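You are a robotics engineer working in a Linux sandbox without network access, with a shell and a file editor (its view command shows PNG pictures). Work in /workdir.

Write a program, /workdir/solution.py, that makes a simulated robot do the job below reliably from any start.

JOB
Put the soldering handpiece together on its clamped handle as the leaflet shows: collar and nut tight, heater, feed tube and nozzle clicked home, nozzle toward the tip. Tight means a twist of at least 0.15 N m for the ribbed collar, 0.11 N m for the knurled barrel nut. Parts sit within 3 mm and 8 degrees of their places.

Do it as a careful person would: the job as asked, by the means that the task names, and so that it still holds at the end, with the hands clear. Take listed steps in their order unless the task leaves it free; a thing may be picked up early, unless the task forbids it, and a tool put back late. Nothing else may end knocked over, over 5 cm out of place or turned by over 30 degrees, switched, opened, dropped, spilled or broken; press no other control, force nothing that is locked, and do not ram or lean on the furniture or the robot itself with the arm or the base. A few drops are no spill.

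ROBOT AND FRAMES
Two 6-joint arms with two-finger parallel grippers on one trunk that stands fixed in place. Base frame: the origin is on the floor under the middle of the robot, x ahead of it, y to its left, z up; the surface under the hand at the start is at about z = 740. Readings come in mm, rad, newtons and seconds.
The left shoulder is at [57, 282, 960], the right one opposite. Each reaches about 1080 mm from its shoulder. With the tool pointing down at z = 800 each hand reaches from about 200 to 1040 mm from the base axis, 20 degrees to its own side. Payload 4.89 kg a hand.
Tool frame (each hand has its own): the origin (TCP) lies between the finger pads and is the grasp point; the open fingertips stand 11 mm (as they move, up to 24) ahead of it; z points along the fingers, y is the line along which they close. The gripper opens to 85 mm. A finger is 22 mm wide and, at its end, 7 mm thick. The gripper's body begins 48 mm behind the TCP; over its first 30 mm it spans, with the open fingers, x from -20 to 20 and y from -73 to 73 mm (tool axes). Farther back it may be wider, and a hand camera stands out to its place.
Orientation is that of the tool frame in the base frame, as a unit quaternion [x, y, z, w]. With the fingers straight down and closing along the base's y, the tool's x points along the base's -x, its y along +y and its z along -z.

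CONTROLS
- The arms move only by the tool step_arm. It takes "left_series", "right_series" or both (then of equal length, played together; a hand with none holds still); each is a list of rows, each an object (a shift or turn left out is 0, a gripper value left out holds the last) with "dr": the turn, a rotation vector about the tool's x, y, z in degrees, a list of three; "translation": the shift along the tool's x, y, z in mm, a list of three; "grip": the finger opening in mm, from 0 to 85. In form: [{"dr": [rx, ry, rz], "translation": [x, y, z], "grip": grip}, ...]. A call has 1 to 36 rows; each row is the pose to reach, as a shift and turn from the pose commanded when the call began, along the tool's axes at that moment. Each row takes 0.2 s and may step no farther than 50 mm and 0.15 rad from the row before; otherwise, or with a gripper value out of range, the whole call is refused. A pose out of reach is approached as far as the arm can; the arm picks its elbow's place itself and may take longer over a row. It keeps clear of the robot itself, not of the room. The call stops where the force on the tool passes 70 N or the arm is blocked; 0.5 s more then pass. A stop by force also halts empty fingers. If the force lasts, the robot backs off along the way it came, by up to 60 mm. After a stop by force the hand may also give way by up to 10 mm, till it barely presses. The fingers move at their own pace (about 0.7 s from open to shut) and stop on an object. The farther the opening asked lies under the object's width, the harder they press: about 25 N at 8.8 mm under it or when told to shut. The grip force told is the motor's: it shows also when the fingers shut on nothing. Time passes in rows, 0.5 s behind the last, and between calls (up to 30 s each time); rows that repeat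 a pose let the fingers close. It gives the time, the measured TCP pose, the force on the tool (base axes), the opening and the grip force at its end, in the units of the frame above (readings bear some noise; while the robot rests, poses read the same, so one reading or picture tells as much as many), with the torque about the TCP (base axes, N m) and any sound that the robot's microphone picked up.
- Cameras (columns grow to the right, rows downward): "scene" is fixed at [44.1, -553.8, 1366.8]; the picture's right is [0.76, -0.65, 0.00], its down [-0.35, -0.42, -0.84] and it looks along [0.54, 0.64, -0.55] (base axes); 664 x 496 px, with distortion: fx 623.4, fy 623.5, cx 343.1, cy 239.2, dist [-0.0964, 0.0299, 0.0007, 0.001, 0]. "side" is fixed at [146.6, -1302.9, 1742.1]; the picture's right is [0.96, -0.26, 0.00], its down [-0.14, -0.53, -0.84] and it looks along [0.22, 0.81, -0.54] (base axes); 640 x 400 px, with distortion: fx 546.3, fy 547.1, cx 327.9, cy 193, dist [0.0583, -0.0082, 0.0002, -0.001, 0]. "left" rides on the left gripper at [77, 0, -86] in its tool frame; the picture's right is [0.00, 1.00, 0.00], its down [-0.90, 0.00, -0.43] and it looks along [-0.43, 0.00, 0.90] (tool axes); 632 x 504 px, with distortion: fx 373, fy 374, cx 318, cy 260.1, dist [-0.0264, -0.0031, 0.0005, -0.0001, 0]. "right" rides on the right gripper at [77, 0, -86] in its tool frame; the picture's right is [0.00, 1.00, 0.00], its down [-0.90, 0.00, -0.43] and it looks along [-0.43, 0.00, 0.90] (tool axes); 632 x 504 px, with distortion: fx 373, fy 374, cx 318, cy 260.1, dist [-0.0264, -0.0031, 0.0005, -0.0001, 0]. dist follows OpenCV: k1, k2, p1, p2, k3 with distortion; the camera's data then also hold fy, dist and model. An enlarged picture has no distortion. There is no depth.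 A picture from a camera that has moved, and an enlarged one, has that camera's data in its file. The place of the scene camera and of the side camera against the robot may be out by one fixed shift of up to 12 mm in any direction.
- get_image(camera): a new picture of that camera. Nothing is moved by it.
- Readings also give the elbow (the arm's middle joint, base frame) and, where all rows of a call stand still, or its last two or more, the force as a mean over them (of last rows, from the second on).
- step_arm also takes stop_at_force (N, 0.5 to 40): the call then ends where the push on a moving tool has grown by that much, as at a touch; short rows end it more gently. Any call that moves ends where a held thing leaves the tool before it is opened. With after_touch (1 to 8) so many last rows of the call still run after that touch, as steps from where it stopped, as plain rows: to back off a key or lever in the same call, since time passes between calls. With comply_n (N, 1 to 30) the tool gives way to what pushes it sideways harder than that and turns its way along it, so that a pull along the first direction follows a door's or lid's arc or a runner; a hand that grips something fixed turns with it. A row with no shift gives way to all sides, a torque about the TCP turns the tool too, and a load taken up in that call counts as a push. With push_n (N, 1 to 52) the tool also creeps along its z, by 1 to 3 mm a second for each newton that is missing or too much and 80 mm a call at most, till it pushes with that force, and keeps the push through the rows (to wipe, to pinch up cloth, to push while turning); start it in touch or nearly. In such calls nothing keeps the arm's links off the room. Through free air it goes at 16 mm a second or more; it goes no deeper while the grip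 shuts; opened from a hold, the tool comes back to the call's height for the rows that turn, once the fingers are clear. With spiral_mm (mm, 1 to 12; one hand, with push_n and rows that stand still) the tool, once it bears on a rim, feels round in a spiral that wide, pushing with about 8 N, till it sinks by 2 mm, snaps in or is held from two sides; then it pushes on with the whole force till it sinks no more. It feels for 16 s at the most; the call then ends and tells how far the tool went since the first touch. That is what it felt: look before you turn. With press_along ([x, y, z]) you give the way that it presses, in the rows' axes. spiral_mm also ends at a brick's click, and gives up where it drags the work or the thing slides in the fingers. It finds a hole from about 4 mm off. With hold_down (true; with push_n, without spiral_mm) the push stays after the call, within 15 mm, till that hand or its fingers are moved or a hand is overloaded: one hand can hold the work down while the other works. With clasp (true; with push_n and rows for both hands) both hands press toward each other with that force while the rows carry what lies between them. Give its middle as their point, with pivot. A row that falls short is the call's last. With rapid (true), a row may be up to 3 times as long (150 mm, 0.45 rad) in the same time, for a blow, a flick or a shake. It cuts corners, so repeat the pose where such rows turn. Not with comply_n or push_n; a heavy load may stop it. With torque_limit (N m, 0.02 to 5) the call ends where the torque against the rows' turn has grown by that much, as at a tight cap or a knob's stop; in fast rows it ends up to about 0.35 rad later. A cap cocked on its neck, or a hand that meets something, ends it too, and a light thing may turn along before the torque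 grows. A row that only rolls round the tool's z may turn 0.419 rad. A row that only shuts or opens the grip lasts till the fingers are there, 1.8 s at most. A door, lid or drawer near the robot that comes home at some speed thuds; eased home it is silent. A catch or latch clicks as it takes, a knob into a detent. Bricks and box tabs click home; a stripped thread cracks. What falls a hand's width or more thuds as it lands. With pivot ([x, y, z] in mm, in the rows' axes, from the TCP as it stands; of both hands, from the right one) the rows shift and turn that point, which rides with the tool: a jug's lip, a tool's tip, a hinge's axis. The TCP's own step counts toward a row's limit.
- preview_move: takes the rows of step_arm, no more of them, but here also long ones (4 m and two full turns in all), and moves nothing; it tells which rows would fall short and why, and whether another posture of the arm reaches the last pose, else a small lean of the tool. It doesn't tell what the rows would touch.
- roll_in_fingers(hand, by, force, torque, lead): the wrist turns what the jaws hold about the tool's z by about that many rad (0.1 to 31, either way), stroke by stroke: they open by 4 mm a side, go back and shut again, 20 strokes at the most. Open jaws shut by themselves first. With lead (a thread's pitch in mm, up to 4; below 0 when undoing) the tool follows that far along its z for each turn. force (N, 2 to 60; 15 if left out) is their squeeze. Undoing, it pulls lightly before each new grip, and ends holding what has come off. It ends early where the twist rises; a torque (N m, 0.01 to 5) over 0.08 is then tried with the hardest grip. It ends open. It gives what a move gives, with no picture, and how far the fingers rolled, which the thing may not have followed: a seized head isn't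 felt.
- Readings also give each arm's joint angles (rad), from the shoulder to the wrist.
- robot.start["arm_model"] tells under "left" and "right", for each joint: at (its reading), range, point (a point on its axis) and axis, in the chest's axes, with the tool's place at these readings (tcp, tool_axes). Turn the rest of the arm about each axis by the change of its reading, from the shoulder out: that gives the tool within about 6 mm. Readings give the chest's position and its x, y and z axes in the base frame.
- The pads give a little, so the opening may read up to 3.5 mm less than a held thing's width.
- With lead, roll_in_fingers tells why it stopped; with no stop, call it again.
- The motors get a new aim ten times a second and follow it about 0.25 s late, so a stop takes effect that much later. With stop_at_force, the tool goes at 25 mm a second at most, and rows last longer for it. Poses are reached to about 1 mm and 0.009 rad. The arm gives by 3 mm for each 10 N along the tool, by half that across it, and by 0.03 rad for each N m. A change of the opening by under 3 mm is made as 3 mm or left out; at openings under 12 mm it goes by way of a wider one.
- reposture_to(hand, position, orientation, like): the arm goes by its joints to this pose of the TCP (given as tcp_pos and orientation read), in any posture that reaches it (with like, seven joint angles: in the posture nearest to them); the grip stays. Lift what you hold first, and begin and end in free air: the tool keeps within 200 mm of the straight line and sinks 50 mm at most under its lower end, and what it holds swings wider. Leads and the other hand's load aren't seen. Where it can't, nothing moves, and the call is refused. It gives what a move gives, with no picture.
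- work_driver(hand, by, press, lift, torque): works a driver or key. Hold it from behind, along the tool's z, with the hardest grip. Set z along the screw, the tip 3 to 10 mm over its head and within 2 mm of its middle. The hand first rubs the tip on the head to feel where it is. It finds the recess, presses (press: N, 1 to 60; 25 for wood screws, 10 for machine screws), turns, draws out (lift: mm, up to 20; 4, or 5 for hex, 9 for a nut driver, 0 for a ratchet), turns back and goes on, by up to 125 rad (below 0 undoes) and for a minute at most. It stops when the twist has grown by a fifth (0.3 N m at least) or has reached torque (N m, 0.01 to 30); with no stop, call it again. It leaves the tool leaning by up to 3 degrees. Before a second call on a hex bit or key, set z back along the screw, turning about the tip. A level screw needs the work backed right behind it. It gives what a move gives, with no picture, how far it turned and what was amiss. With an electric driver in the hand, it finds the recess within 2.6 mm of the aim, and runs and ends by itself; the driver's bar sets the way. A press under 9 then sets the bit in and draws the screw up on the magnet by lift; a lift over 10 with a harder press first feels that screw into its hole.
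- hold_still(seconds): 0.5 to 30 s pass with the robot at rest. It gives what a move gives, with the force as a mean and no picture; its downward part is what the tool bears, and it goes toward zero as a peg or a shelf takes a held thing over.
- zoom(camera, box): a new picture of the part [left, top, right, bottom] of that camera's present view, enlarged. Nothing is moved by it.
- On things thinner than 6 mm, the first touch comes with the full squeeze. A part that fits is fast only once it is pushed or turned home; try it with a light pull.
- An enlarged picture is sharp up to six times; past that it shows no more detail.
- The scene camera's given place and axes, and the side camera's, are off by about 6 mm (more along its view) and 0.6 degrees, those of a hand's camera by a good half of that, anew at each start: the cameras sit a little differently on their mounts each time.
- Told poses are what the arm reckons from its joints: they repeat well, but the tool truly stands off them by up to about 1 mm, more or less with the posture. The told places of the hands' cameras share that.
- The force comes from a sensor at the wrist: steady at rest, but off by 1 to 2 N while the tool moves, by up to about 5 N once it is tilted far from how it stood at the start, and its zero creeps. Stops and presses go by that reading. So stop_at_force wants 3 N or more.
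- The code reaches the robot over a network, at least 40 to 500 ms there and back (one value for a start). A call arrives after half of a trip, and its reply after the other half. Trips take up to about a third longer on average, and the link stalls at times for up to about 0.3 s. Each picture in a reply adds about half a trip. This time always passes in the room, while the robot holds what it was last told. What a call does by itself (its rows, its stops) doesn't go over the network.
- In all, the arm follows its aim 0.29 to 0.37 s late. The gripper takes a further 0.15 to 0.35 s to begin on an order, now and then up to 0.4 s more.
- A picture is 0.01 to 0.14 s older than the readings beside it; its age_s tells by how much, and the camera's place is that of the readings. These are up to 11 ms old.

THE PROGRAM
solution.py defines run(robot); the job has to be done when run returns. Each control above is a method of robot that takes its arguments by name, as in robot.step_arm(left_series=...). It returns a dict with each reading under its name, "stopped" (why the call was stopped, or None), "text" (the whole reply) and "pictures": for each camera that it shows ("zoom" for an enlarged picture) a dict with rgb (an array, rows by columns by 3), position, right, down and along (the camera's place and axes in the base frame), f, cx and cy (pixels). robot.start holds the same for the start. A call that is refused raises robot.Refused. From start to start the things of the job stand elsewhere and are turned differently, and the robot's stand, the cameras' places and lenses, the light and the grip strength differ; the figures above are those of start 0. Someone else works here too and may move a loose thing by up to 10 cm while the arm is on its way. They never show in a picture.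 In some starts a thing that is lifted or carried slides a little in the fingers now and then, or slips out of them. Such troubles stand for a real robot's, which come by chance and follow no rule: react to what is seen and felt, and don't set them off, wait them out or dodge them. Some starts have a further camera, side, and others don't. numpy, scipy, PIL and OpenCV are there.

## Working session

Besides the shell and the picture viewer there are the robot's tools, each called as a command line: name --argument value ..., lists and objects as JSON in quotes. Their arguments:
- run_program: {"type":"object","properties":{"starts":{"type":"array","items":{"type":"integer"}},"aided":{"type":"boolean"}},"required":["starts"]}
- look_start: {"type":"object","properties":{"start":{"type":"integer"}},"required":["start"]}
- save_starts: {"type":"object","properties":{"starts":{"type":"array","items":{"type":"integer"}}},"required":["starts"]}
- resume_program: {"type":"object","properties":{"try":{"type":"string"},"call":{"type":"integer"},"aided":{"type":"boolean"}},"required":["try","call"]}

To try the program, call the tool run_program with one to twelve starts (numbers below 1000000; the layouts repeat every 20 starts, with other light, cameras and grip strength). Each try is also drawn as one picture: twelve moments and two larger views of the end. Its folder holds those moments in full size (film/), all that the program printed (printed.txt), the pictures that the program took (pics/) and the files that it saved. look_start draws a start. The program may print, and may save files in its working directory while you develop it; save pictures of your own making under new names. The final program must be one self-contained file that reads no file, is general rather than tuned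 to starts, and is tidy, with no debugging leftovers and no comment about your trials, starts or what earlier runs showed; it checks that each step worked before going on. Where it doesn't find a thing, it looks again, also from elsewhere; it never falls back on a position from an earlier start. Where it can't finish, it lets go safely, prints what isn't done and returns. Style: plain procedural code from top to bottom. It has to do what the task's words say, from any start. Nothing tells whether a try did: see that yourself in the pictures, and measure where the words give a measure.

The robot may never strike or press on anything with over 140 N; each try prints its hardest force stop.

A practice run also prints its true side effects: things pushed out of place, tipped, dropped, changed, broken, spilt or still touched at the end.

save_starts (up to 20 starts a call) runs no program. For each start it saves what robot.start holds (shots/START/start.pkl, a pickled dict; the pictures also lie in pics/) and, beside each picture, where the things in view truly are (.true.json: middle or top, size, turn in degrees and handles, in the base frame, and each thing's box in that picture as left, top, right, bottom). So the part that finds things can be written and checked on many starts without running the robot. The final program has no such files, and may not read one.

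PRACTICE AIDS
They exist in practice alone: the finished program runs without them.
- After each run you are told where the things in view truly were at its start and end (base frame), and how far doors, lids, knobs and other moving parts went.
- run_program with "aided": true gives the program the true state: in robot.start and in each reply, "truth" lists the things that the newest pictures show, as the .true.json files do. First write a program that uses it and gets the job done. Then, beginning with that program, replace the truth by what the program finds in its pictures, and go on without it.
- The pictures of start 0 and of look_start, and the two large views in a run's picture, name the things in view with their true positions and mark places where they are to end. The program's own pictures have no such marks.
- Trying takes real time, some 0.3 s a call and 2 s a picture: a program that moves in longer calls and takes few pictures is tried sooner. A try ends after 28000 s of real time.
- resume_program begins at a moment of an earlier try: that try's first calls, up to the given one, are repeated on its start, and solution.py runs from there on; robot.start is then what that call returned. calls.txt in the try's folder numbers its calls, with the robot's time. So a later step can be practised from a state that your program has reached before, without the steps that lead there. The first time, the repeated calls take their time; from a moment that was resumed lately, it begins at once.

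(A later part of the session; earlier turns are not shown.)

```bash
cd /workdir; cat src/30_vision.py src/40_motion.py
```

```text
# ---------------------------------------------------------------- pictures and edge fitting

def prepare(raw):
    """A reply's picture as a pinhole view with its told camera frame."""
    rgb = np.ascontiguousarray(raw['rgb'], dtype=np.uint8)
    f, centre = float(raw['f']), np.array([raw['cx'], raw['cy']], float)
    if raw.get('dist') is not None:
        K = np.array([[f, 0, centre[0]], [0, raw.get('fy', f), centre[1]], [0, 0, 1]])
        square = K.copy()
        square[1, 1] = f
        rgb = cv2.undistort(rgb, K, np.array(raw['dist'], float), None, square)
    axes = Rotation.from_matrix(np.array([raw['right'], raw['down'], raw['along']], float).T).as_matrix()
    tone = cv2.GaussianBlur(np.sqrt(rgb.astype(np.float32) + 6) * 16, (0, 0), 0.9)
    return {'rgb': rgb, 'tone': tone, 'f': f, 'centre': centre, 'told': frame(raw['position'], axes)}


def pixels(view, points):
    """Pixel places of points given in the camera's frame."""
    return view['centre'] + view['f'] * points[..., :2] / np.maximum(points[..., 2:], 1.0)


def edge_pixels(view, edges, T):
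    a = pixels(view, apply(T, edges[:, :3]))
    t = pixels(view, apply(T, edges[:, :3] + 0.05 * edges[:, 3:])) - a
    t /= np.linalg.norm(t, axis=1, keepdims=True) + 1e-9
    return a, np.stack([-t[:, 1], t[:, 0]], 1)


def in_picture(view, uv, border=3):
    rows, cols = view['rgb'].shape[:2]
    return np.all((uv > border) & (uv < (cols - 1 - border, rows - 1 - border)), axis=-1)


def sample(image, uv):
    uv = np.asarray(uv, np.float32)
    return cv2.remap(image, uv[..., 0], uv[..., 1], cv2.INTER_LINEAR, borderMode=cv2.BORDER_REPLICATE)


def edge_field(view, shrink=1):
    """Two maps that give, per pixel, how clear an edge is and which way it runs."""
    if ('field', shrink) not in view:
        tone = view['tone']
        if shrink > 1:
            rows, cols = (n // shrink * shrink for n in tone.shape[:2])
            tone = cv2.resize(tone[:rows, :cols], (cols // shrink, rows // shrink), interpolation=cv2.INTER_AREA)
        gx, gy = (cv2.Sobel(tone, cv2.CV_32F, *d, scale=0.125) for d in ((1, 0), (0, 1)))
        xx, yy, xy = (gx * gx).sum(2), (gy * gy).sum(2), (gx * gy).sum(2)
        total = xx + yy + max(2.0, 6 * float(np.percentile(xx + yy, 40))) * shrink
        view['field', shrink] = np.dstack([(xx - yy) / total, 2 * xy / total])
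    return view['field', shrink]


def doubled(normals):
    return np.stack([normals[:, 0] ** 2 - normals[:, 1] ** 2, 2 * normals[:, 0] * normals[:, 1]], 1)


def agreement(view, body, T, hiders=()):
    """How well the picture bears out a body's edges: about 0 for chance, 1 at best."""
    edges = outline(body, T, hiders)
    uv, normals = edge_pixels(view, edges, T)
    seen = in_picture(view, uv)
    if seen.sum() < 12:
        return 0.0
    return float((sample(edge_field(view), uv[None, seen])[0] * doubled(normals[seen])).sum(1).mean())


def slide(view, body, T, reach, hiders=(), shrink=2):
    """Slides a body's outline over the picture by up to reach mm; gives the best score and frame."""
    edges = outline(body, T, hiders)
    field = edge_field(view, shrink)
    if len(edges) < 12:
        return 0.0, T
    depth = apply(T, edges[:, :3])[:, 2].mean()
    n = int(reach * view['f'] / depth / shrink) + 1
    uv, normals = edge_pixels(view, edges, T)
    seen = in_picture(view, uv, -n * shrink)
    if seen.sum() < 12:
        return 0.0, T
    cells = np.round((uv[seen] + 0.5) / shrink - 0.5).astype(int)
    lo, hi = cells.min(0), cells.max(0)
    stencil = np.zeros((hi[1] - lo[1] + 1, hi[0] - lo[0] + 1, 2), np.float32)
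    np.add.at(stencil, (cells[:, 1] - lo[1], cells[:, 0] - lo[0]), doubled(normals[seen]) / seen.sum())
    window = cv2.warpAffine(field, np.float32([[1, 0, n - lo[0]], [0, 1, n - lo[1]]]),
                            (int(hi[0] - lo[0] + 1 + 2 * n), int(hi[1] - lo[1] + 1 + 2 * n)), flags=cv2.INTER_NEAREST)
    score = cv2.matchTemplate(window, stencil, cv2.TM_CCORR)
    row, col = np.unravel_index(score.argmax(), score.shape)
    step = shrink * depth / view['f']
    return float(score[row, col]), shift((col - n) * step, (row - n) * step) @ T


@functools.cache
def rough_outline(name, way):
    """A thing's edges as seen from far along a way in its own frame."""
    eye = np.array(way) * 450 / np.linalg.norm(way) + middle(name)
    return outline(HANDLE + CLAMP if name == 'handle' else BODIES[name], frame(-eye), gap=1.8)


def sweep(view, name, T, spots, shrink):
    """The agreement of a thing's edges with the picture for each of many nearby shifts of its frame T."""
    into, centre = inv(view['eye']), spots.mean(0)
    at = into @ frame(centre) @ T
    way = inv(at)[:3, 3] - middle(name)
    edges = rough_outline(name, tuple(np.round(8 * way / np.linalg.norm(way))))
    q, steps = np.float32(apply(at, edges[:, :3])).T, np.float32((spots - centre) @ into[:3, :3].T).T
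    scale, origin = np.float32(view['f'] / shrink) / (q[2] + steps[2, :, None]), np.float32((view['centre'] + 0.5) / shrink - 0.5)
    field = cv2.remap(edge_field(view, shrink), (q[0] + steps[0, :, None]) * scale + origin[0],
                      (q[1] + steps[1, :, None]) * scale + origin[1], cv2.INTER_LINEAR)
    return field.reshape(len(spots), -1) @ np.float32(doubled(edge_pixels(view, edges, at)[1])).ravel() / len(edges)


def match_edges(view, edges, T, reach):
    """For each model point the nearest clear edge along its normal, with a weight."""
    uv, normals = edge_pixels(view, edges, T)
    seen = in_picture(view, uv, reach + 2)
    edges, uv, normals = edges[seen], uv[seen], normals[seen]
    if not len(edges):
        return edges, uv, normals, np.zeros(0)
    offsets = np.arange(-reach - 1, reach + 1.01, 0.5)
    line = uv[:, None] + offsets[None, :, None] * normals[:, None]
    along = normals[:, None, ::-1] * (1.5, -1.5)
    tone = sum(sample(view['tone'], line + k * along) for k in (-1, 0, 1)) / 3
    slope = np.linalg.norm(tone[:, 2:] - tone[:, :-2], axis=2)
    mid = slope[:, 1:-1]
    peak = (mid >= slope[:, :-2]) & (mid > slope[:, 2:])
    merit = peak * mid / (mid + 4.0) * np.exp(-0.5 * (offsets[2:-2] / (0.7 * reach)) ** 2)
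    k, i = merit.argmax(1), np.arange(len(edges))
    before, top, after = slope[i, k], slope[i, k + 1], slope[i, k + 2]
    found = offsets[2:-2][k] + 0.25 * (before - after) / np.minimum(before - 2 * top + after, -1e-6)
    good = merit[i, k] > 0
    return edges[good], (uv + found[:, None] * normals)[good], normals[good], (top ** 2 / (top ** 2 + 9.0))[good]


def fit(sights, x, spread, prior=None, reaches=(6, 4, 2.5, 2)):
    """Fits the numbers x so that bodies' edges fall on the pictures' edges.

    A sight is (view, body, x -> the body's frame in the camera's, hiders); spread
    tells how far each number is expected to lie from its prior, by default where it begins."""
    x = np.array(x, float)
    first, spread = np.array(x if prior is None else prior), np.array(spread, float)
    for reach in reaches:
        models = [outline(body, place(x), hiders) for _, body, place, hiders in sights]
        for _ in range(2):
            H, g = np.diag(1 / spread ** 2), (x - first) / spread ** 2
            for (view, _, place, _), model in zip(sights, models):
                T = place(x)
                edges, target, normals, weight = match_edges(view, model, T, reach)
                if len(edges) < 4:
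                    continue
                uv = pixels(view, apply(T, edges[:, :3]))
                miss = ((uv - target) * normals).sum(1)
                J = np.stack([((pixels(view, apply(place(x + d), edges[:, :3])) - uv) * normals).sum(1) / 1e-3
                              for d in np.eye(len(x)) * 1e-3], 1)
                weight = weight / (1 + (miss / (0.35 * reach)) ** 2) / 4.0
                H += J.T @ (J * weight[:, None])
                g += J.T @ (miss * weight)
            x -= np.linalg.solve(H, g)
    return x


def likeliest(sights, guesses, reach):
    """Of several guesses at x, the one whose outlines can be slid onto the clearest edges."""
    return max(guesses, key=lambda x: sum(slide(view, body, place(np.array(x, float)), reach, hiders)[0]
                                          for view, body, place, hiders in sights))


def locate(sights, x, spread, reach):
    """Slides each sight's body into place, then fits x to them all; gives x and each sight's agreement."""
    x, spread, marks = np.array(x, float), np.array(spread, float), []
    for view, body, place, hiders in sights:
        T = place(x)
        edges = outline(body, T, hiders)
        edges = edges[in_picture(view, pixels(view, apply(T, edges[:, :3])))]
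        score, found = slide(view, body, T, reach, hiders)
        if len(edges) and score > 0.2:
            middle = edges[:, :3].mean(0)
            marks.append((place, middle, apply(found, middle)))

    def misses(y):
        seen = [(apply(place(y), middle), found) for place, middle, found in marks]
        return np.concatenate([(y - x) / spread] + [(p[:2] - q[:2] * p[2] / q[2]) / 0.3 for p, q in seen])

    y = fit(sights, least_squares(misses, x, loss='soft_l1', f_scale=3).x, spread, prior=x)
    return y, [agreement(view, body, place(y), hiders) for view, body, place, hiders in sights]


# ---------------------------------------------------------------- moving and looking

HANDS = ('left', 'right')
job = {}


class Trouble(Exception):
    """A step that did not work out."""


def other(hand):
    return 'left' if hand == 'right' else 'right'


def act(control, **arguments):
    reply = getattr(job['robot'], control)(**arguments)
    if 'left_tcp_pos' in reply:
        job['read'] = reply
    trace(control, arguments, reply)  #D
    return reply


def tool(hand):
    return frame(job['read'][hand + '_tcp_pos'], Rotation.from_quat(job['read'][hand + '_orientation']).as_matrix())


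def opening(hand):
    return job['read'][hand + '_gripper_width']


def stance(p, yaw, pitch=0.0):
    """A tool frame; its camera looks along yaw, and pitch lifts the fingers that way."""
    return frame(p) @ turn('z', yaw) @ turn('y', -pitch) @ DOWN


def take_stock(robot):
    """Notes each arm's measures and each hand camera's lens and mount."""
    job.update(robot=robot, read=robot.start, aim={}, arm={}, lens={}, mount={}, trim={})
    chest = frame(robot.start['chest position'], np.array(robot.start['chest axes']).T)
    for hand in HANDS:
        model, picture = robot.start['arm_model'][hand], robot.start['pictures'][hand]
        point, across = apply(chest, model['point']), chest[:3, :3] @ model['axis'][1]
        flat = point - np.outer((point - point[0]) @ across, across)
        job['arm'][hand] = {'base': point[0], 'offset': (point[5] - point[0]) @ across,
                            'upper': np.linalg.norm(flat[3] - flat[1]), 'fore': np.linalg.norm(flat[4] - flat[3]),
                            'wrist': abs(np.subtract(model['point'][6], model['point'][5]) @ model['axis'][5]),
                            'hand': np.linalg.norm(np.subtract(model['tcp'], model['point'][5]))}
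        job['aim'][hand] = tool(hand)
        job['mount'][hand] = inv(tool(hand)) @ prepare(picture)['told']
        job['trim'][hand] = np.eye(4)
        job['lens'][hand] = {'f': picture['f'], 'centre': np.array([picture['cx'], picture['cy']]),
                             'size': np.array(picture['rgb'].shape[1::-1])}


def arm_heading(hand, T):
    """The direction of the upright plane in which the arm lies when its tool is at T."""
    arm = job['arm'][hand]
    wrist = (apply(T, (0, 0, -arm['hand'])) - arm['base'])[:2]
    return heading(wrist) - math.degrees(math.asin(np.clip(arm['offset'] / np.linalg.norm(wrist), -1, 1)))


def between(hand, A, B, pace):
    """Poses from A to B, turning the way that keeps the last joint within its range."""
    ends = []
    for T in (A, B):
        yaw, pitch, roll = Rotation.from_matrix((T @ DOWN)[:3, :3]).as_euler('ZYX', degrees=True)
        ahead = arm_heading(hand, T)
        ends.append(np.array([*T[:3, 3], ahead + wrap(yaw - ahead), pitch, roll]))
    way = ends[1] - ends[0]
    n = max(1, math.ceil(np.linalg.norm(way[:3]) / pace), math.ceil(np.linalg.norm(way[3:]) / 6.5))
    return [frame(e[:3], Rotation.from_euler('ZYX', e[3:], degrees=True).as_matrix()) @ DOWN
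            for e in np.linspace(ends[0], ends[1], n + 1)[1:]]


def resume_aim(hand):
    """Takes up the arm's own pose as the one commanded, after a call that ended elsewhere."""
    now, aim = tool(hand), job['aim'][hand]
    job['aim'][hand] = frame(now[:3, 3], aim[:3, :3]) if np.linalg.norm(rotvec(inv(aim) @ now)) < 0.8 else now


def play(hand, poses, grip=None, **options):
    """Sends poses as rows; gives the last reply."""
    for k in range(0, len(poses), 36):
        steps = [inv(job['aim'][hand]) @ T for T in poses[k:k + 36]]
        rows = [{'translation': D[:3, 3].tolist(), 'dr': rotvec(D).tolist()} for D in steps]
        if grip is not None:
            rows[0]['grip'] = float(np.clip(grip, 0, 85))
        reply = act('step_arm', **{hand + '_series': rows}, **options)
        job['aim'][hand] = poses[k:k + 36][-1]
        if reply['stopped']:
            resume_aim(hand)
            break
    return reply


def move(hand, *targets, grip=None, pace=35.0):
    """Moves through free air by way of the targets and makes sure that the tool arrives."""
    for _ in range(3):
        poses = [job['aim'][hand]]
        for T in targets:
            poses += between(hand, poses[-1], T, pace)
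        reply = play(hand, poses[1:], grip)
        if reply['stopped']:
            raise Trouble(f'the {hand} arm was stopped: {reply["stopped"]}')
        miss = inv(targets[-1]) @ tool(hand)
        if np.linalg.norm(miss[:3, 3]) < 1.8 and np.linalg.norm(rotvec(miss)) < 1.0:
            return
        resume_aim(hand)
        targets = targets[-1:]
    raise Trouble(f'the {hand} arm does not reach its aim')


def at_height(T, z):
    return shift(z=z - T[2, 3]) @ T


def travel(hand, T, grip=None, below=0.0):
    """Goes to T over the top of everything; below is how far a held part hangs under the fingers."""
    now = job['aim'][hand]
    z = job['table'] + 275 + below
    move(hand, at_height(now, max(z, now[2, 3])), at_height(T, max(z, T[2, 3])), T, grip=grip)


def feel(hand, way, force, pace=2.0):
    """Shifts the tool by way till it meets that force; tells whether it did."""
    start, way = job['aim'][hand], np.array(way, float)
    if not play(hand, between(hand, start, frame(way) @ start, pace), stop_at_force=force)['stopped']:
        return False
    job['aim'][hand] = frame(way * ((tool(hand) - start)[:3, 3] @ way) / (way @ way)) @ start
    return True


def set_fingers(hand, width):
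    play(hand, [job['aim'][hand]], grip=width)
    return opening(hand)


def park(hand):
    side = 1 if hand == 'left' else -1
    T = stance((400, 330 * side, job['table'] + 350), 0)
    if np.linalg.norm(job['aim'][hand][:3, 3] - T[:3, 3]) > 10:
        travel(hand, T)


def camera(hand, T=None):
    return (tool(hand) if T is None else T) @ job['mount'][hand] @ job['trim'][hand]


def mounted(view, hand):
    """Adds to a hand camera's view where the camera and the fingers stand."""
    view.update(hand=hand, eye=view['told'] @ job['trim'][hand], tool=view['told'] @ inv(job['mount'][hand]),
                fingers=gripper(round(opening(hand)))[:7])
    keep(view)  #D
    return view


def look(hand, point=None, size=0.0):
    """A hand camera's view, or its part that is size mm high round a point."""
    if point is None:
        return mounted(prepare(act('get_image', camera=hand)['pictures'][hand]), hand)
    lens, q = job['lens'][hand], apply(inv(camera(hand)), point)
    half = lens['size'] / 2 * np.clip(size * lens['f'] / max(q[2], 1) / lens['size'][1], 1 / 7, 1)
    middle = np.clip(pixels(lens, q), half, lens['size'] - half)
    box = [*(middle - half).tolist(), *(middle + half).tolist()]
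    return mounted(prepare(act('zoom', camera=hand, box=box)['pictures']['zoom']), hand)


def panorama(hand, n=3):
    """A hand camera's whole view, sharpened piece by piece with enlarged pictures."""
    whole, size = act('get_image', camera=hand)['pictures'][hand], job['lens'][hand]['size']
    canvas = cv2.resize(prepare(whole)['rgb'], None, fx=n, fy=n).astype(np.float32)
    f, cx, cy = n * whole['f'], n * whole['cx'] + (n - 1) / 2, n * whole['cy'] + (n - 1) / 2
    for corner in itertools.product(np.linspace(0, 1 - 1.04 / n, n), repeat=2):
        box = [*(size * corner).tolist(), *(size * np.add(corner, 1.04 / n) - 0.01).tolist()]
        piece = act('zoom', camera=hand, box=box)['pictures']['zoom']
        k = f / piece['f']
        laid = cv2.warpAffine(np.dstack([piece['rgb'], np.ones(piece['rgb'].shape[:2])]).astype(np.float32),
                              np.array([[k, 0, cx - k * piece['cx']], [0, k, cy - k * piece['cy']]]), canvas.shape[1::-1])
        inside = laid[..., 3] > 0.999
        new = laid[inside][:, :3]
        canvas[inside] = new * np.median((canvas[inside][::7] + 1) / (new[::7] + 1), axis=0)
    return mounted(prepare(dict(whole, rgb=np.clip(canvas, 0, 255), f=f, cx=cx, cy=cy, dist=None)), hand)
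```

```bash
cd /workdir; cat src/50_planning.py src/60_finding.py
```

```text
# ---------------------------------------------------------------- room to move, and grasps

MAP_CORNER, MAP_SIZE = np.array([200, -600]), np.array([900, 1200])
# Room kept round the gripper, extra opening of the fingers, and what it costs to make do with that.
CLEARANCES = ((10, 14, 0.0), (5, 11, 0.4), (3, 8, 1.2), (2, 5, 3.0))
LINK_ROOM = 62


def cells(points):
    return tuple(np.clip(np.round(points[:, :2] - MAP_CORNER).astype(int), 0, MAP_SIZE - 1).T)


@functools.cache
def skin(name):
    return surface(HANDLE + CLAMP if name == 'handle' else BODIES[name], 0.8)


def middle(name):
    return np.array([0, 0, skin(name)[:, 2].max() / 2])


def relief(without=None):
    """Height maps of the bench, one cell to a mm, with everything grown sideways by each margin."""
    top = job['ground'].copy()
    for name, T in job['things'].items():
        if name != without:
            points = apply(T, skin(name))
            np.maximum.at(top, cells(points), points[:, 2])
    return {m: cv2.dilate(top, np.ones((2 * m + 1,) * 2, np.uint8)) for m in [c[0] for c in CLEARANCES] + [LINK_ROOM]}


def clearance(maps, T, width):
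    """The cost and the finger opening for letting the gripper straight down to T, or None."""
    def clear(margin, extra, every):
        points = apply(T, gripper_skin(max(13, round(width + extra)))[::every])
        return np.all(points[:, 2] > maps[margin][cells(points)] + 1.2)

    for margin, extra, cost in CLEARANCES if clear(*CLEARANCES[-1][:2], 11) else ():
        if clear(margin, extra, 11) and clear(margin, extra, 1):
            return cost, max(13, round(width + extra))
    return None


def links(hand, T):
    """Balls (x, y, z, radius) along the hand and arm with the tool at T, and what that posture costs; or None."""
    arm, z = job['arm'][hand], T[:3, 2]
    ahead = math.radians(arm_heading(hand, T))
    out, across = np.array([math.cos(ahead), math.sin(ahead), 0]), np.array([-math.sin(ahead), math.cos(ahead), 0])
    if abs(z @ across) > 0.9:
        return None
    pivot = np.cross(z, across) / np.linalg.norm(np.cross(z, across))
    wrist = apply(T, (0, 0, -arm['hand']))
    knuckle = wrist - arm['wrist'] * pivot
    end = knuckle - arm['offset'] * across
    span = np.linalg.norm(end - arm['base'])
    roll = abs(math.degrees(math.atan2(pivot @ T[:3, 1], -pivot @ T[:3, 0])))
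    if roll > 160 or not 170 < span < arm['upper'] + arm['fore'] - 30 or (end - arm['base']) @ out < 60:
        return None
    rise = (math.asin((end - arm['base'])[2] / span)
            + math.acos((arm['upper'] ** 2 + span ** 2 - arm['fore'] ** 2) / (2 * arm['upper'] * span)))
    elbow = arm['base'] + arm['upper'] * (math.cos(rise) * out + (0, 0, math.sin(rise)))
    points = np.vstack([apply(T, [(0, 0, 0), (0, 0, -50), (0, 0, -105), (77, 0, -95), (0, 0, -180)]),
                        wrist, knuckle, np.linspace(knuckle, end, 3)[1:], np.linspace(end, elbow, 6)[1:]])
    radii = [35, 70, 70, 35, 50] + [58] * (len(points) - 5)
    return np.column_stack([points, radii]), (roll / 130) ** 2 + max(0, span - 600) / 150


def posture(maps, hand, T, beside=None):
    """What it costs the arm to hold its tool at T, clear of the bench and of the other hand's pose; or None."""
    found = links(hand, T)
    if found is None or links(hand, at_height(T, max(T[2, 3], job['table'] + 330))) is None:
        return None
    balls, cost = found
    arm = balls[4:]
    if np.any(arm[:, 2] - arm[:, 3] < maps[LINK_ROOM][cells(arm)] + 10) or np.abs(arm[:, 1]).max() > 490:
        return None
    if arm[:, 0].max() > job['things']['handle'][0, 3] + 260:
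        return None
    theirs = beside is not None and links(other(hand), beside)
    if theirs:
        apart = np.linalg.norm(balls[:, None, :3] - theirs[0][:, :3], axis=2) - balls[:, 3:] - theirs[0][:, 3]
        if apart.min() < 15:
            return None
    return cost


@functools.cache
def grasps(name, pitch):
    """Ways to lay the pads on a part with the tool pitched so against its axis: (cost, the tool's frame in the part's)."""
    low, high, width = PARTS[name]['hold']
    tip, found = fingertip(width), []
    axis = np.outer(np.arange(low, high, 0.25), (0, 0, 1))
    pitched = stance((0, 0, (low + high) / 2), 0, pitch)
    for aside, depth in itertools.product((0, -3, 3, -6, 6), [*np.arange(-1, 4, 0.5), *np.arange(4, 20, 1.5)]):
        G = pitched @ shift(-aside, 0, depth - tip)
        q = apply(inv(G), axis)
        held = q[(np.abs(q[:, 0]) < 9.5) & (q[:, 2] < tip) & (q[:, 2] > tip - 30)]
        if len(held) >= 16:
            lowest = apply(G, [(-11, 0, tip), (11, 0, tip)])[:, 2].min()
            found.append(((max(0, min(12, high - low) - len(held) / 4) / 4) ** 2 + (held[:, 0].mean() / 10) ** 2
                          + ((tip - held[:, 2].mean() - 8) / 12) ** 2 + max(0, 3 - lowest) / 6, G))
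    return sorted(found, key=lambda grasp: grasp[0])


def pinches(name, G):
    """Whether the shut gripper would touch the part anywhere but at the stretch that it is to hold."""
    p, slack = apply(inv(G), skin(name)[::5]), np.array([1.5, -0.4, 1.5])
    return any(np.all((p > s['span'][0] - slack) & (p < s['span'][1] + slack), axis=1).any()
               for s in gripper(PARTS[name]['hold'][2]))


def slant(T):
    return 180 - lean(T)


def plan(name, at, goals, maps):
    """The best way to carry a part from at to one of the goals, or None."""
    low, high, width = PARTS[name]['hold']
    level = heading(at[2]) if abs(at[2, 2]) < 0.98 else 0.0
    holds, best = [], None
    for spin, pitch in itertools.product(np.arange(0, 360, 15) + level, [*range(-160, 170, 10), -25, -15, 15, 25]):
        start, turned = (at, turn('z', spin)) if PARTS[name].get('keyed') else (at @ turn('z', spin), np.eye(4))
        rough = turned @ stance((0, 0, (low + high) / 2), 0, pitch) @ shift(z=-18)
        if abs((start @ rough)[2, 1]) < 0.12 and slant(start @ rough) < 56 and grasps(name, pitch):
            holds.append(((slant(start @ rough) / 35) ** 2 + (pitch / 70) ** 2, start, turned, rough, pitch))
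    ends = {}
    for (cost, start, turned, rough, pitch), hand in itertools.product(sorted(holds, key=lambda h: h[0]), HANDS):
        taking = posture(maps, hand, start @ rough)
        if taking is None or best and cost + taking > best['cost']:
            continue
        key = (hand, rough.tobytes())
        if key not in ends:
            costs = [(posture(maps, hand, g @ rough), g) for g in goals if slant(g @ rough) < 76]
            ends[key] = sorted([c for c in costs if c[0] is not None], key=lambda c: c[0])[:6]
        for grip, G in grasps(name, pitch) if ends[key] else ():
            total, G = cost + taking + grip, turned @ G
            if best and total + ends[key][0][0] > best['cost'] - 0.25:
                break
            there = clearance(maps, start @ G, width)
            for setting, goal in ends[key] if there else ():
                here = clearance(maps, goal @ G, width)
                if here and not pinches(name, G):
                    way = dict(cost=total + setting + there[0] + here[0] / 8, hand=hand, start=start, grasp=G,
                               goal=goal, open_to_take=there[1], open_to_leave=here[1])
                    best = min(best or way, way, key=lambda w: w['cost'])
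                    break
    return best


def plan_fitting(name, at, maps):
    seat = job['things']['handle'] @ PARTS[name]['seat'] @ shift(z=PARTS[name].get('thread', 0))
    spins = [0] if PARTS[name].get('keyed') else range(0, 360, 15)
    return plan(name, at, [seat @ turn('z', spin) for spin in spins], maps)


def lying(name, tilt, spin=0):
    """A part's frame when it rests with that tilt on a top at height 0, its middle over the origin."""
    T = turn('y', tilt) @ turn('z', spin) @ frame(-middle(name))
    return shift(z=-apply(T, skin(name))[:, 2].min()) @ T


def plan_staging(name, at, maps):
    """A way to set a part down on a free patch of the mat so that it can be fitted from there, or None."""
    room = cv2.distanceTransform((maps[2] < job['table'] + 1).astype(np.uint8), cv2.DIST_L2, 5)
    grid = np.stack(np.indices(MAP_SIZE), -1) + MAP_CORNER
    away = np.linalg.norm(grid - job['things']['handle'][:2, 3] + (150, 0), axis=-1)
    spot = grid[np.unravel_index((np.minimum(room, 75) - 0.12 * away).argmax(), MAP_SIZE)]
    pose = lying(name, 90) if at[2, 2] < -0.9 else frame(R=at[:3, :3]) @ frame(-middle(name))
    if not PARTS[name].get('keyed') and abs(at[2, 2]) < 0.9:
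        pose = lying(name, lean(at))
    pose = shift(z=job['table'] - apply(pose, skin(name))[:, 2].min()) @ pose
    goals = [shift(*spot) @ turn('z', yaw) @ pose for yaw in range(0, 360, 45)]
    onward = [(plan_fitting(name, goal, maps), goal) for goal in goals]
    onward = sorted([(way['cost'], k, goal) for k, (way, goal) in enumerate(onward) if way])
    flips = [np.eye(4)] if PARTS[name].get('keyed') else [np.eye(4), turn('z', 180)]
    for n in (2, 4, 8):
        way = plan(name, at, [goal @ flip for _, _, goal in onward[:n] for flip in flips], maps)
        if way:
            return way
    return None


# ---------------------------------------------------------------- finding things

def facing(hand, point):
    return heading(point - job['arm'][hand]['base'])


def viewpoint(hand, point, azimuth, elevation, distance, off_centre=0.0):
    """The tool's pose from which its camera sees a point from that way and distance."""
    T = stance((0, 0, 0), azimuth, 64.6 - elevation - off_centre)
    sight = apply(turn('z', azimuth) @ turn('y', elevation), (distance, 0, 0))
    return frame(point - sight - camera(hand, T)[:3, 3]) @ T


def in_view(view, without=()):
    """The fingers and the known things, as what may hide something in a view."""
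    into = inv(view['eye'])
    return [(view['fingers'], into @ view['tool'])] + [
        (BODIES[name], into @ T) for name, T in job['things'].items()
        if name not in without and in_picture(view, pixels(view, apply(into @ T, skin(name)[::200])), -30).any()]


def colours(rgb):
    """Per pixel how green it is against red and against blue, and how bright, all as logarithms."""
    level = np.log(rgb.astype(np.float32) + 4)
    return np.dstack([level[..., 1] - level[..., 0], 1.5 * (level[..., 1] - level[..., 2]), level.mean(2)])


def lay_flat(view):
    """The view laid on the map at the table's height, which cells it shows, and the mat's colour in it."""
    into = inv(view['eye'])
    free = np.uint8(view['rgb'].any(2))
    for solid in view['fingers']:
        corners = pixels(view, apply(into @ view['tool'], list(itertools.product(*solid['span'].T))))
        cv2.fillConvexPoly(free, cv2.convexHull(corners.astype(np.int32)), 0)
    q = apply(into, np.dstack([*np.indices(MAP_SIZE) + MAP_CORNER[:, None, None], np.full(MAP_SIZE, job['table'])]))
    uv = pixels(view, q)
    seen = in_picture(view, uv) & (sample(cv2.erode(free, disc(view['f'] / 90)), uv) > 0) & (q[..., 2] > 0)
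    soft = cv2.GaussianBlur(view['rgb'], (0, 0), 0.8)
    near = colours(soft[:len(soft) // 2:8, ::8]).reshape(-1, 3)
    return sample(soft, uv), seen, np.median(near[near[:, 0] >= np.median(near[:, 0])], axis=0)


def disc(radius):
    return cv2.getStructuringElement(cv2.MORPH_ELLIPSE, (2 * int(radius) + 1,) * 2)


def grown(mask, radius):
    """A mask grown by the radius, or shrunk where that is below 0."""
    if radius < 0:
        return ~grown(~mask, -radius)
    return cv2.distanceTransform(np.uint8(~mask), cv2.DIST_L2, 5) <= radius


def patches(mask, least):
    """The connected patches of a mask that have at least that many cells."""
    count, labels, stats, _ = cv2.connectedComponentsWithStats(np.uint8(mask))
    return [labels == k for k in range(1, count) if stats[k, cv2.CC_STAT_AREA] >= least]


def lookouts(centre, ahead, aside, inward, pitch):
    """Puts both hands high over the bench, ahead of a place and to either side of it, turned inward by so much."""
    for hand, side in zip(HANDS, (1, -1)):
        p = (centre[0] + ahead, centre[1] + side * aside, job['table'] + 340)
        travel(hand, stance(p, -side * inward, pitch), grip=85)


def find_handle():
    """Seeks the blue clamp with the handle on it; gives the handle's frame roughly."""
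    for centre in ((450, 30), (560, 0), (360, 0)):
        lookouts(centre, 0, 190, 0, 10)
        views, found = [look(hand) for hand in HANDS], []
        for view in views:
            flat, seen, mat = lay_flat(view)
            tint = colours(flat) - mat
            blue = seen & (tint[..., 1] < -0.5) & (tint[..., 0] > -0.3)
            for patch in patches(grown(blue, 3), 3000):
                x, y = np.argwhere(patch).mean(0) + MAP_CORNER
                spots = np.array([(x + dx, y + dy, job['table']) for dx in range(-28, 29, 2) for dy in range(-28, 29, 2)])
                for yaw in range(-90, 90, 5):
                    scores = sweep(view, 'handle', turn('z', yaw), spots, 1)
                    found.append((scores.max(), frame(spots[scores.argmax()]) @ turn('z', yaw), view))
        score, H, view = max(found, key=lambda f: f[0], default=(0, None, None))
        if score > 0.35:
            sight = (view, HANDLE + CLAMP, lambda x: inv(view['eye']) @ resting(H, x), ())
            H = resting(H, fit([sight], np.zeros(3), (3, 3, 3), reaches=(3, 2)))
            print('handle', score, H[:3, 3], heading(H[:3, 0]))  #D
            return H
    raise Trouble('the clamped handle is not to be seen')


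def calibrate(hand):
    """Looks at the handle from several sides to learn where it stands and how the camera truly sits."""
    H = job['things']['handle']
    neck, ahead = apply(H, (0, 0, NECK_TOP - 10)), facing(hand, H[:3, 3])
    steepest = next((p for p in range(-25, 15, 5) if links(hand, stance(neck + (0, 0, 50), ahead, p))), 15)
    poses = [stance(neck + (0, 0, 50), ahead + yaw, pitch) for yaw, pitch in ((-85, 0), (0, steepest), (85, 0), (0, 0))]
    travel(hand, poses[0], grip=85)
    shots = []
    for T in poses + [viewpoint(hand, neck, ahead, 25, 190)]:
        move(hand, T)
        shots.append((look(hand, neck, 65), HANDLE, shift(z=120), [(0, 0, 125)]))
        if T is poses[1]:
            shots.append((look(hand, H[:3, 3], 160), CLAMP, shift(z=10), [(0, -45, 10), (0, 45, 10)]))
    marks, lugs = [], np.zeros(2)
    for view, body, centre, points in shots:
        at = inv(view['eye']) @ H @ centre
        sight = (view, body, lambda x: frame(x[:3]) @ at @ nudge([0, 0, 0, *x[3:]]) @ inv(centre),
                 in_view(view, ['handle'] if body is HANDLE else []))
        x = likeliest([sight], [(0, 0, depth, 0, 0, 0) for depth in range(-15, 16, 3)], 18)
        x, (score,) = locate([sight], x, (3, 3, 3, 0.3, 0.3, 0.3 if body is HANDLE else 3), 18)
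        show_sights('cal', [sight], x); print('cal', round(score, 2), x)  #D
        T = sight[2](x)
        marks += [(view['told'], p, apply(T, p)) for p in points if score > 0.45]
        if body is HANDLE:
            lugs += [agreement(view, HANDLE[2:], T @ turn('z', yaw), [(HANDLE[:1], T)]) for yaw in (0, 180)]
    if len(marks) < 6:
        raise Trouble('the handle is not seen clearly')

    def placed(x):
        return H @ nudge([*x[6:9], 0, 0, x[9]])

    def misses(x):
        seen = [(apply(inv(told @ nudge(x[:6])) @ placed(x), p), q) for told, p, q in marks]
        return np.concatenate([x / (3, 3, 5, 0.4, 0.4, 0.4, 10, 10, 3, 3)]
                              + [[*(p[:2] - q[:2] * p[2] / q[2]) / 0.3, (p[2] - q[2]) / 2] for p, q in seen])

    x = least_squares(misses, np.zeros(10), loss='soft_l1', f_scale=2).x
    print('calibrated', hand, x, placed(x)[:3, 3], heading(placed(x)[:3, 0]), np.abs(misses(x)[10:]).max(), lugs)  #D
    job['trim'][hand] = nudge(x[:6])
    return placed(x) @ turn('z', 180 * lugs.argmax())
```

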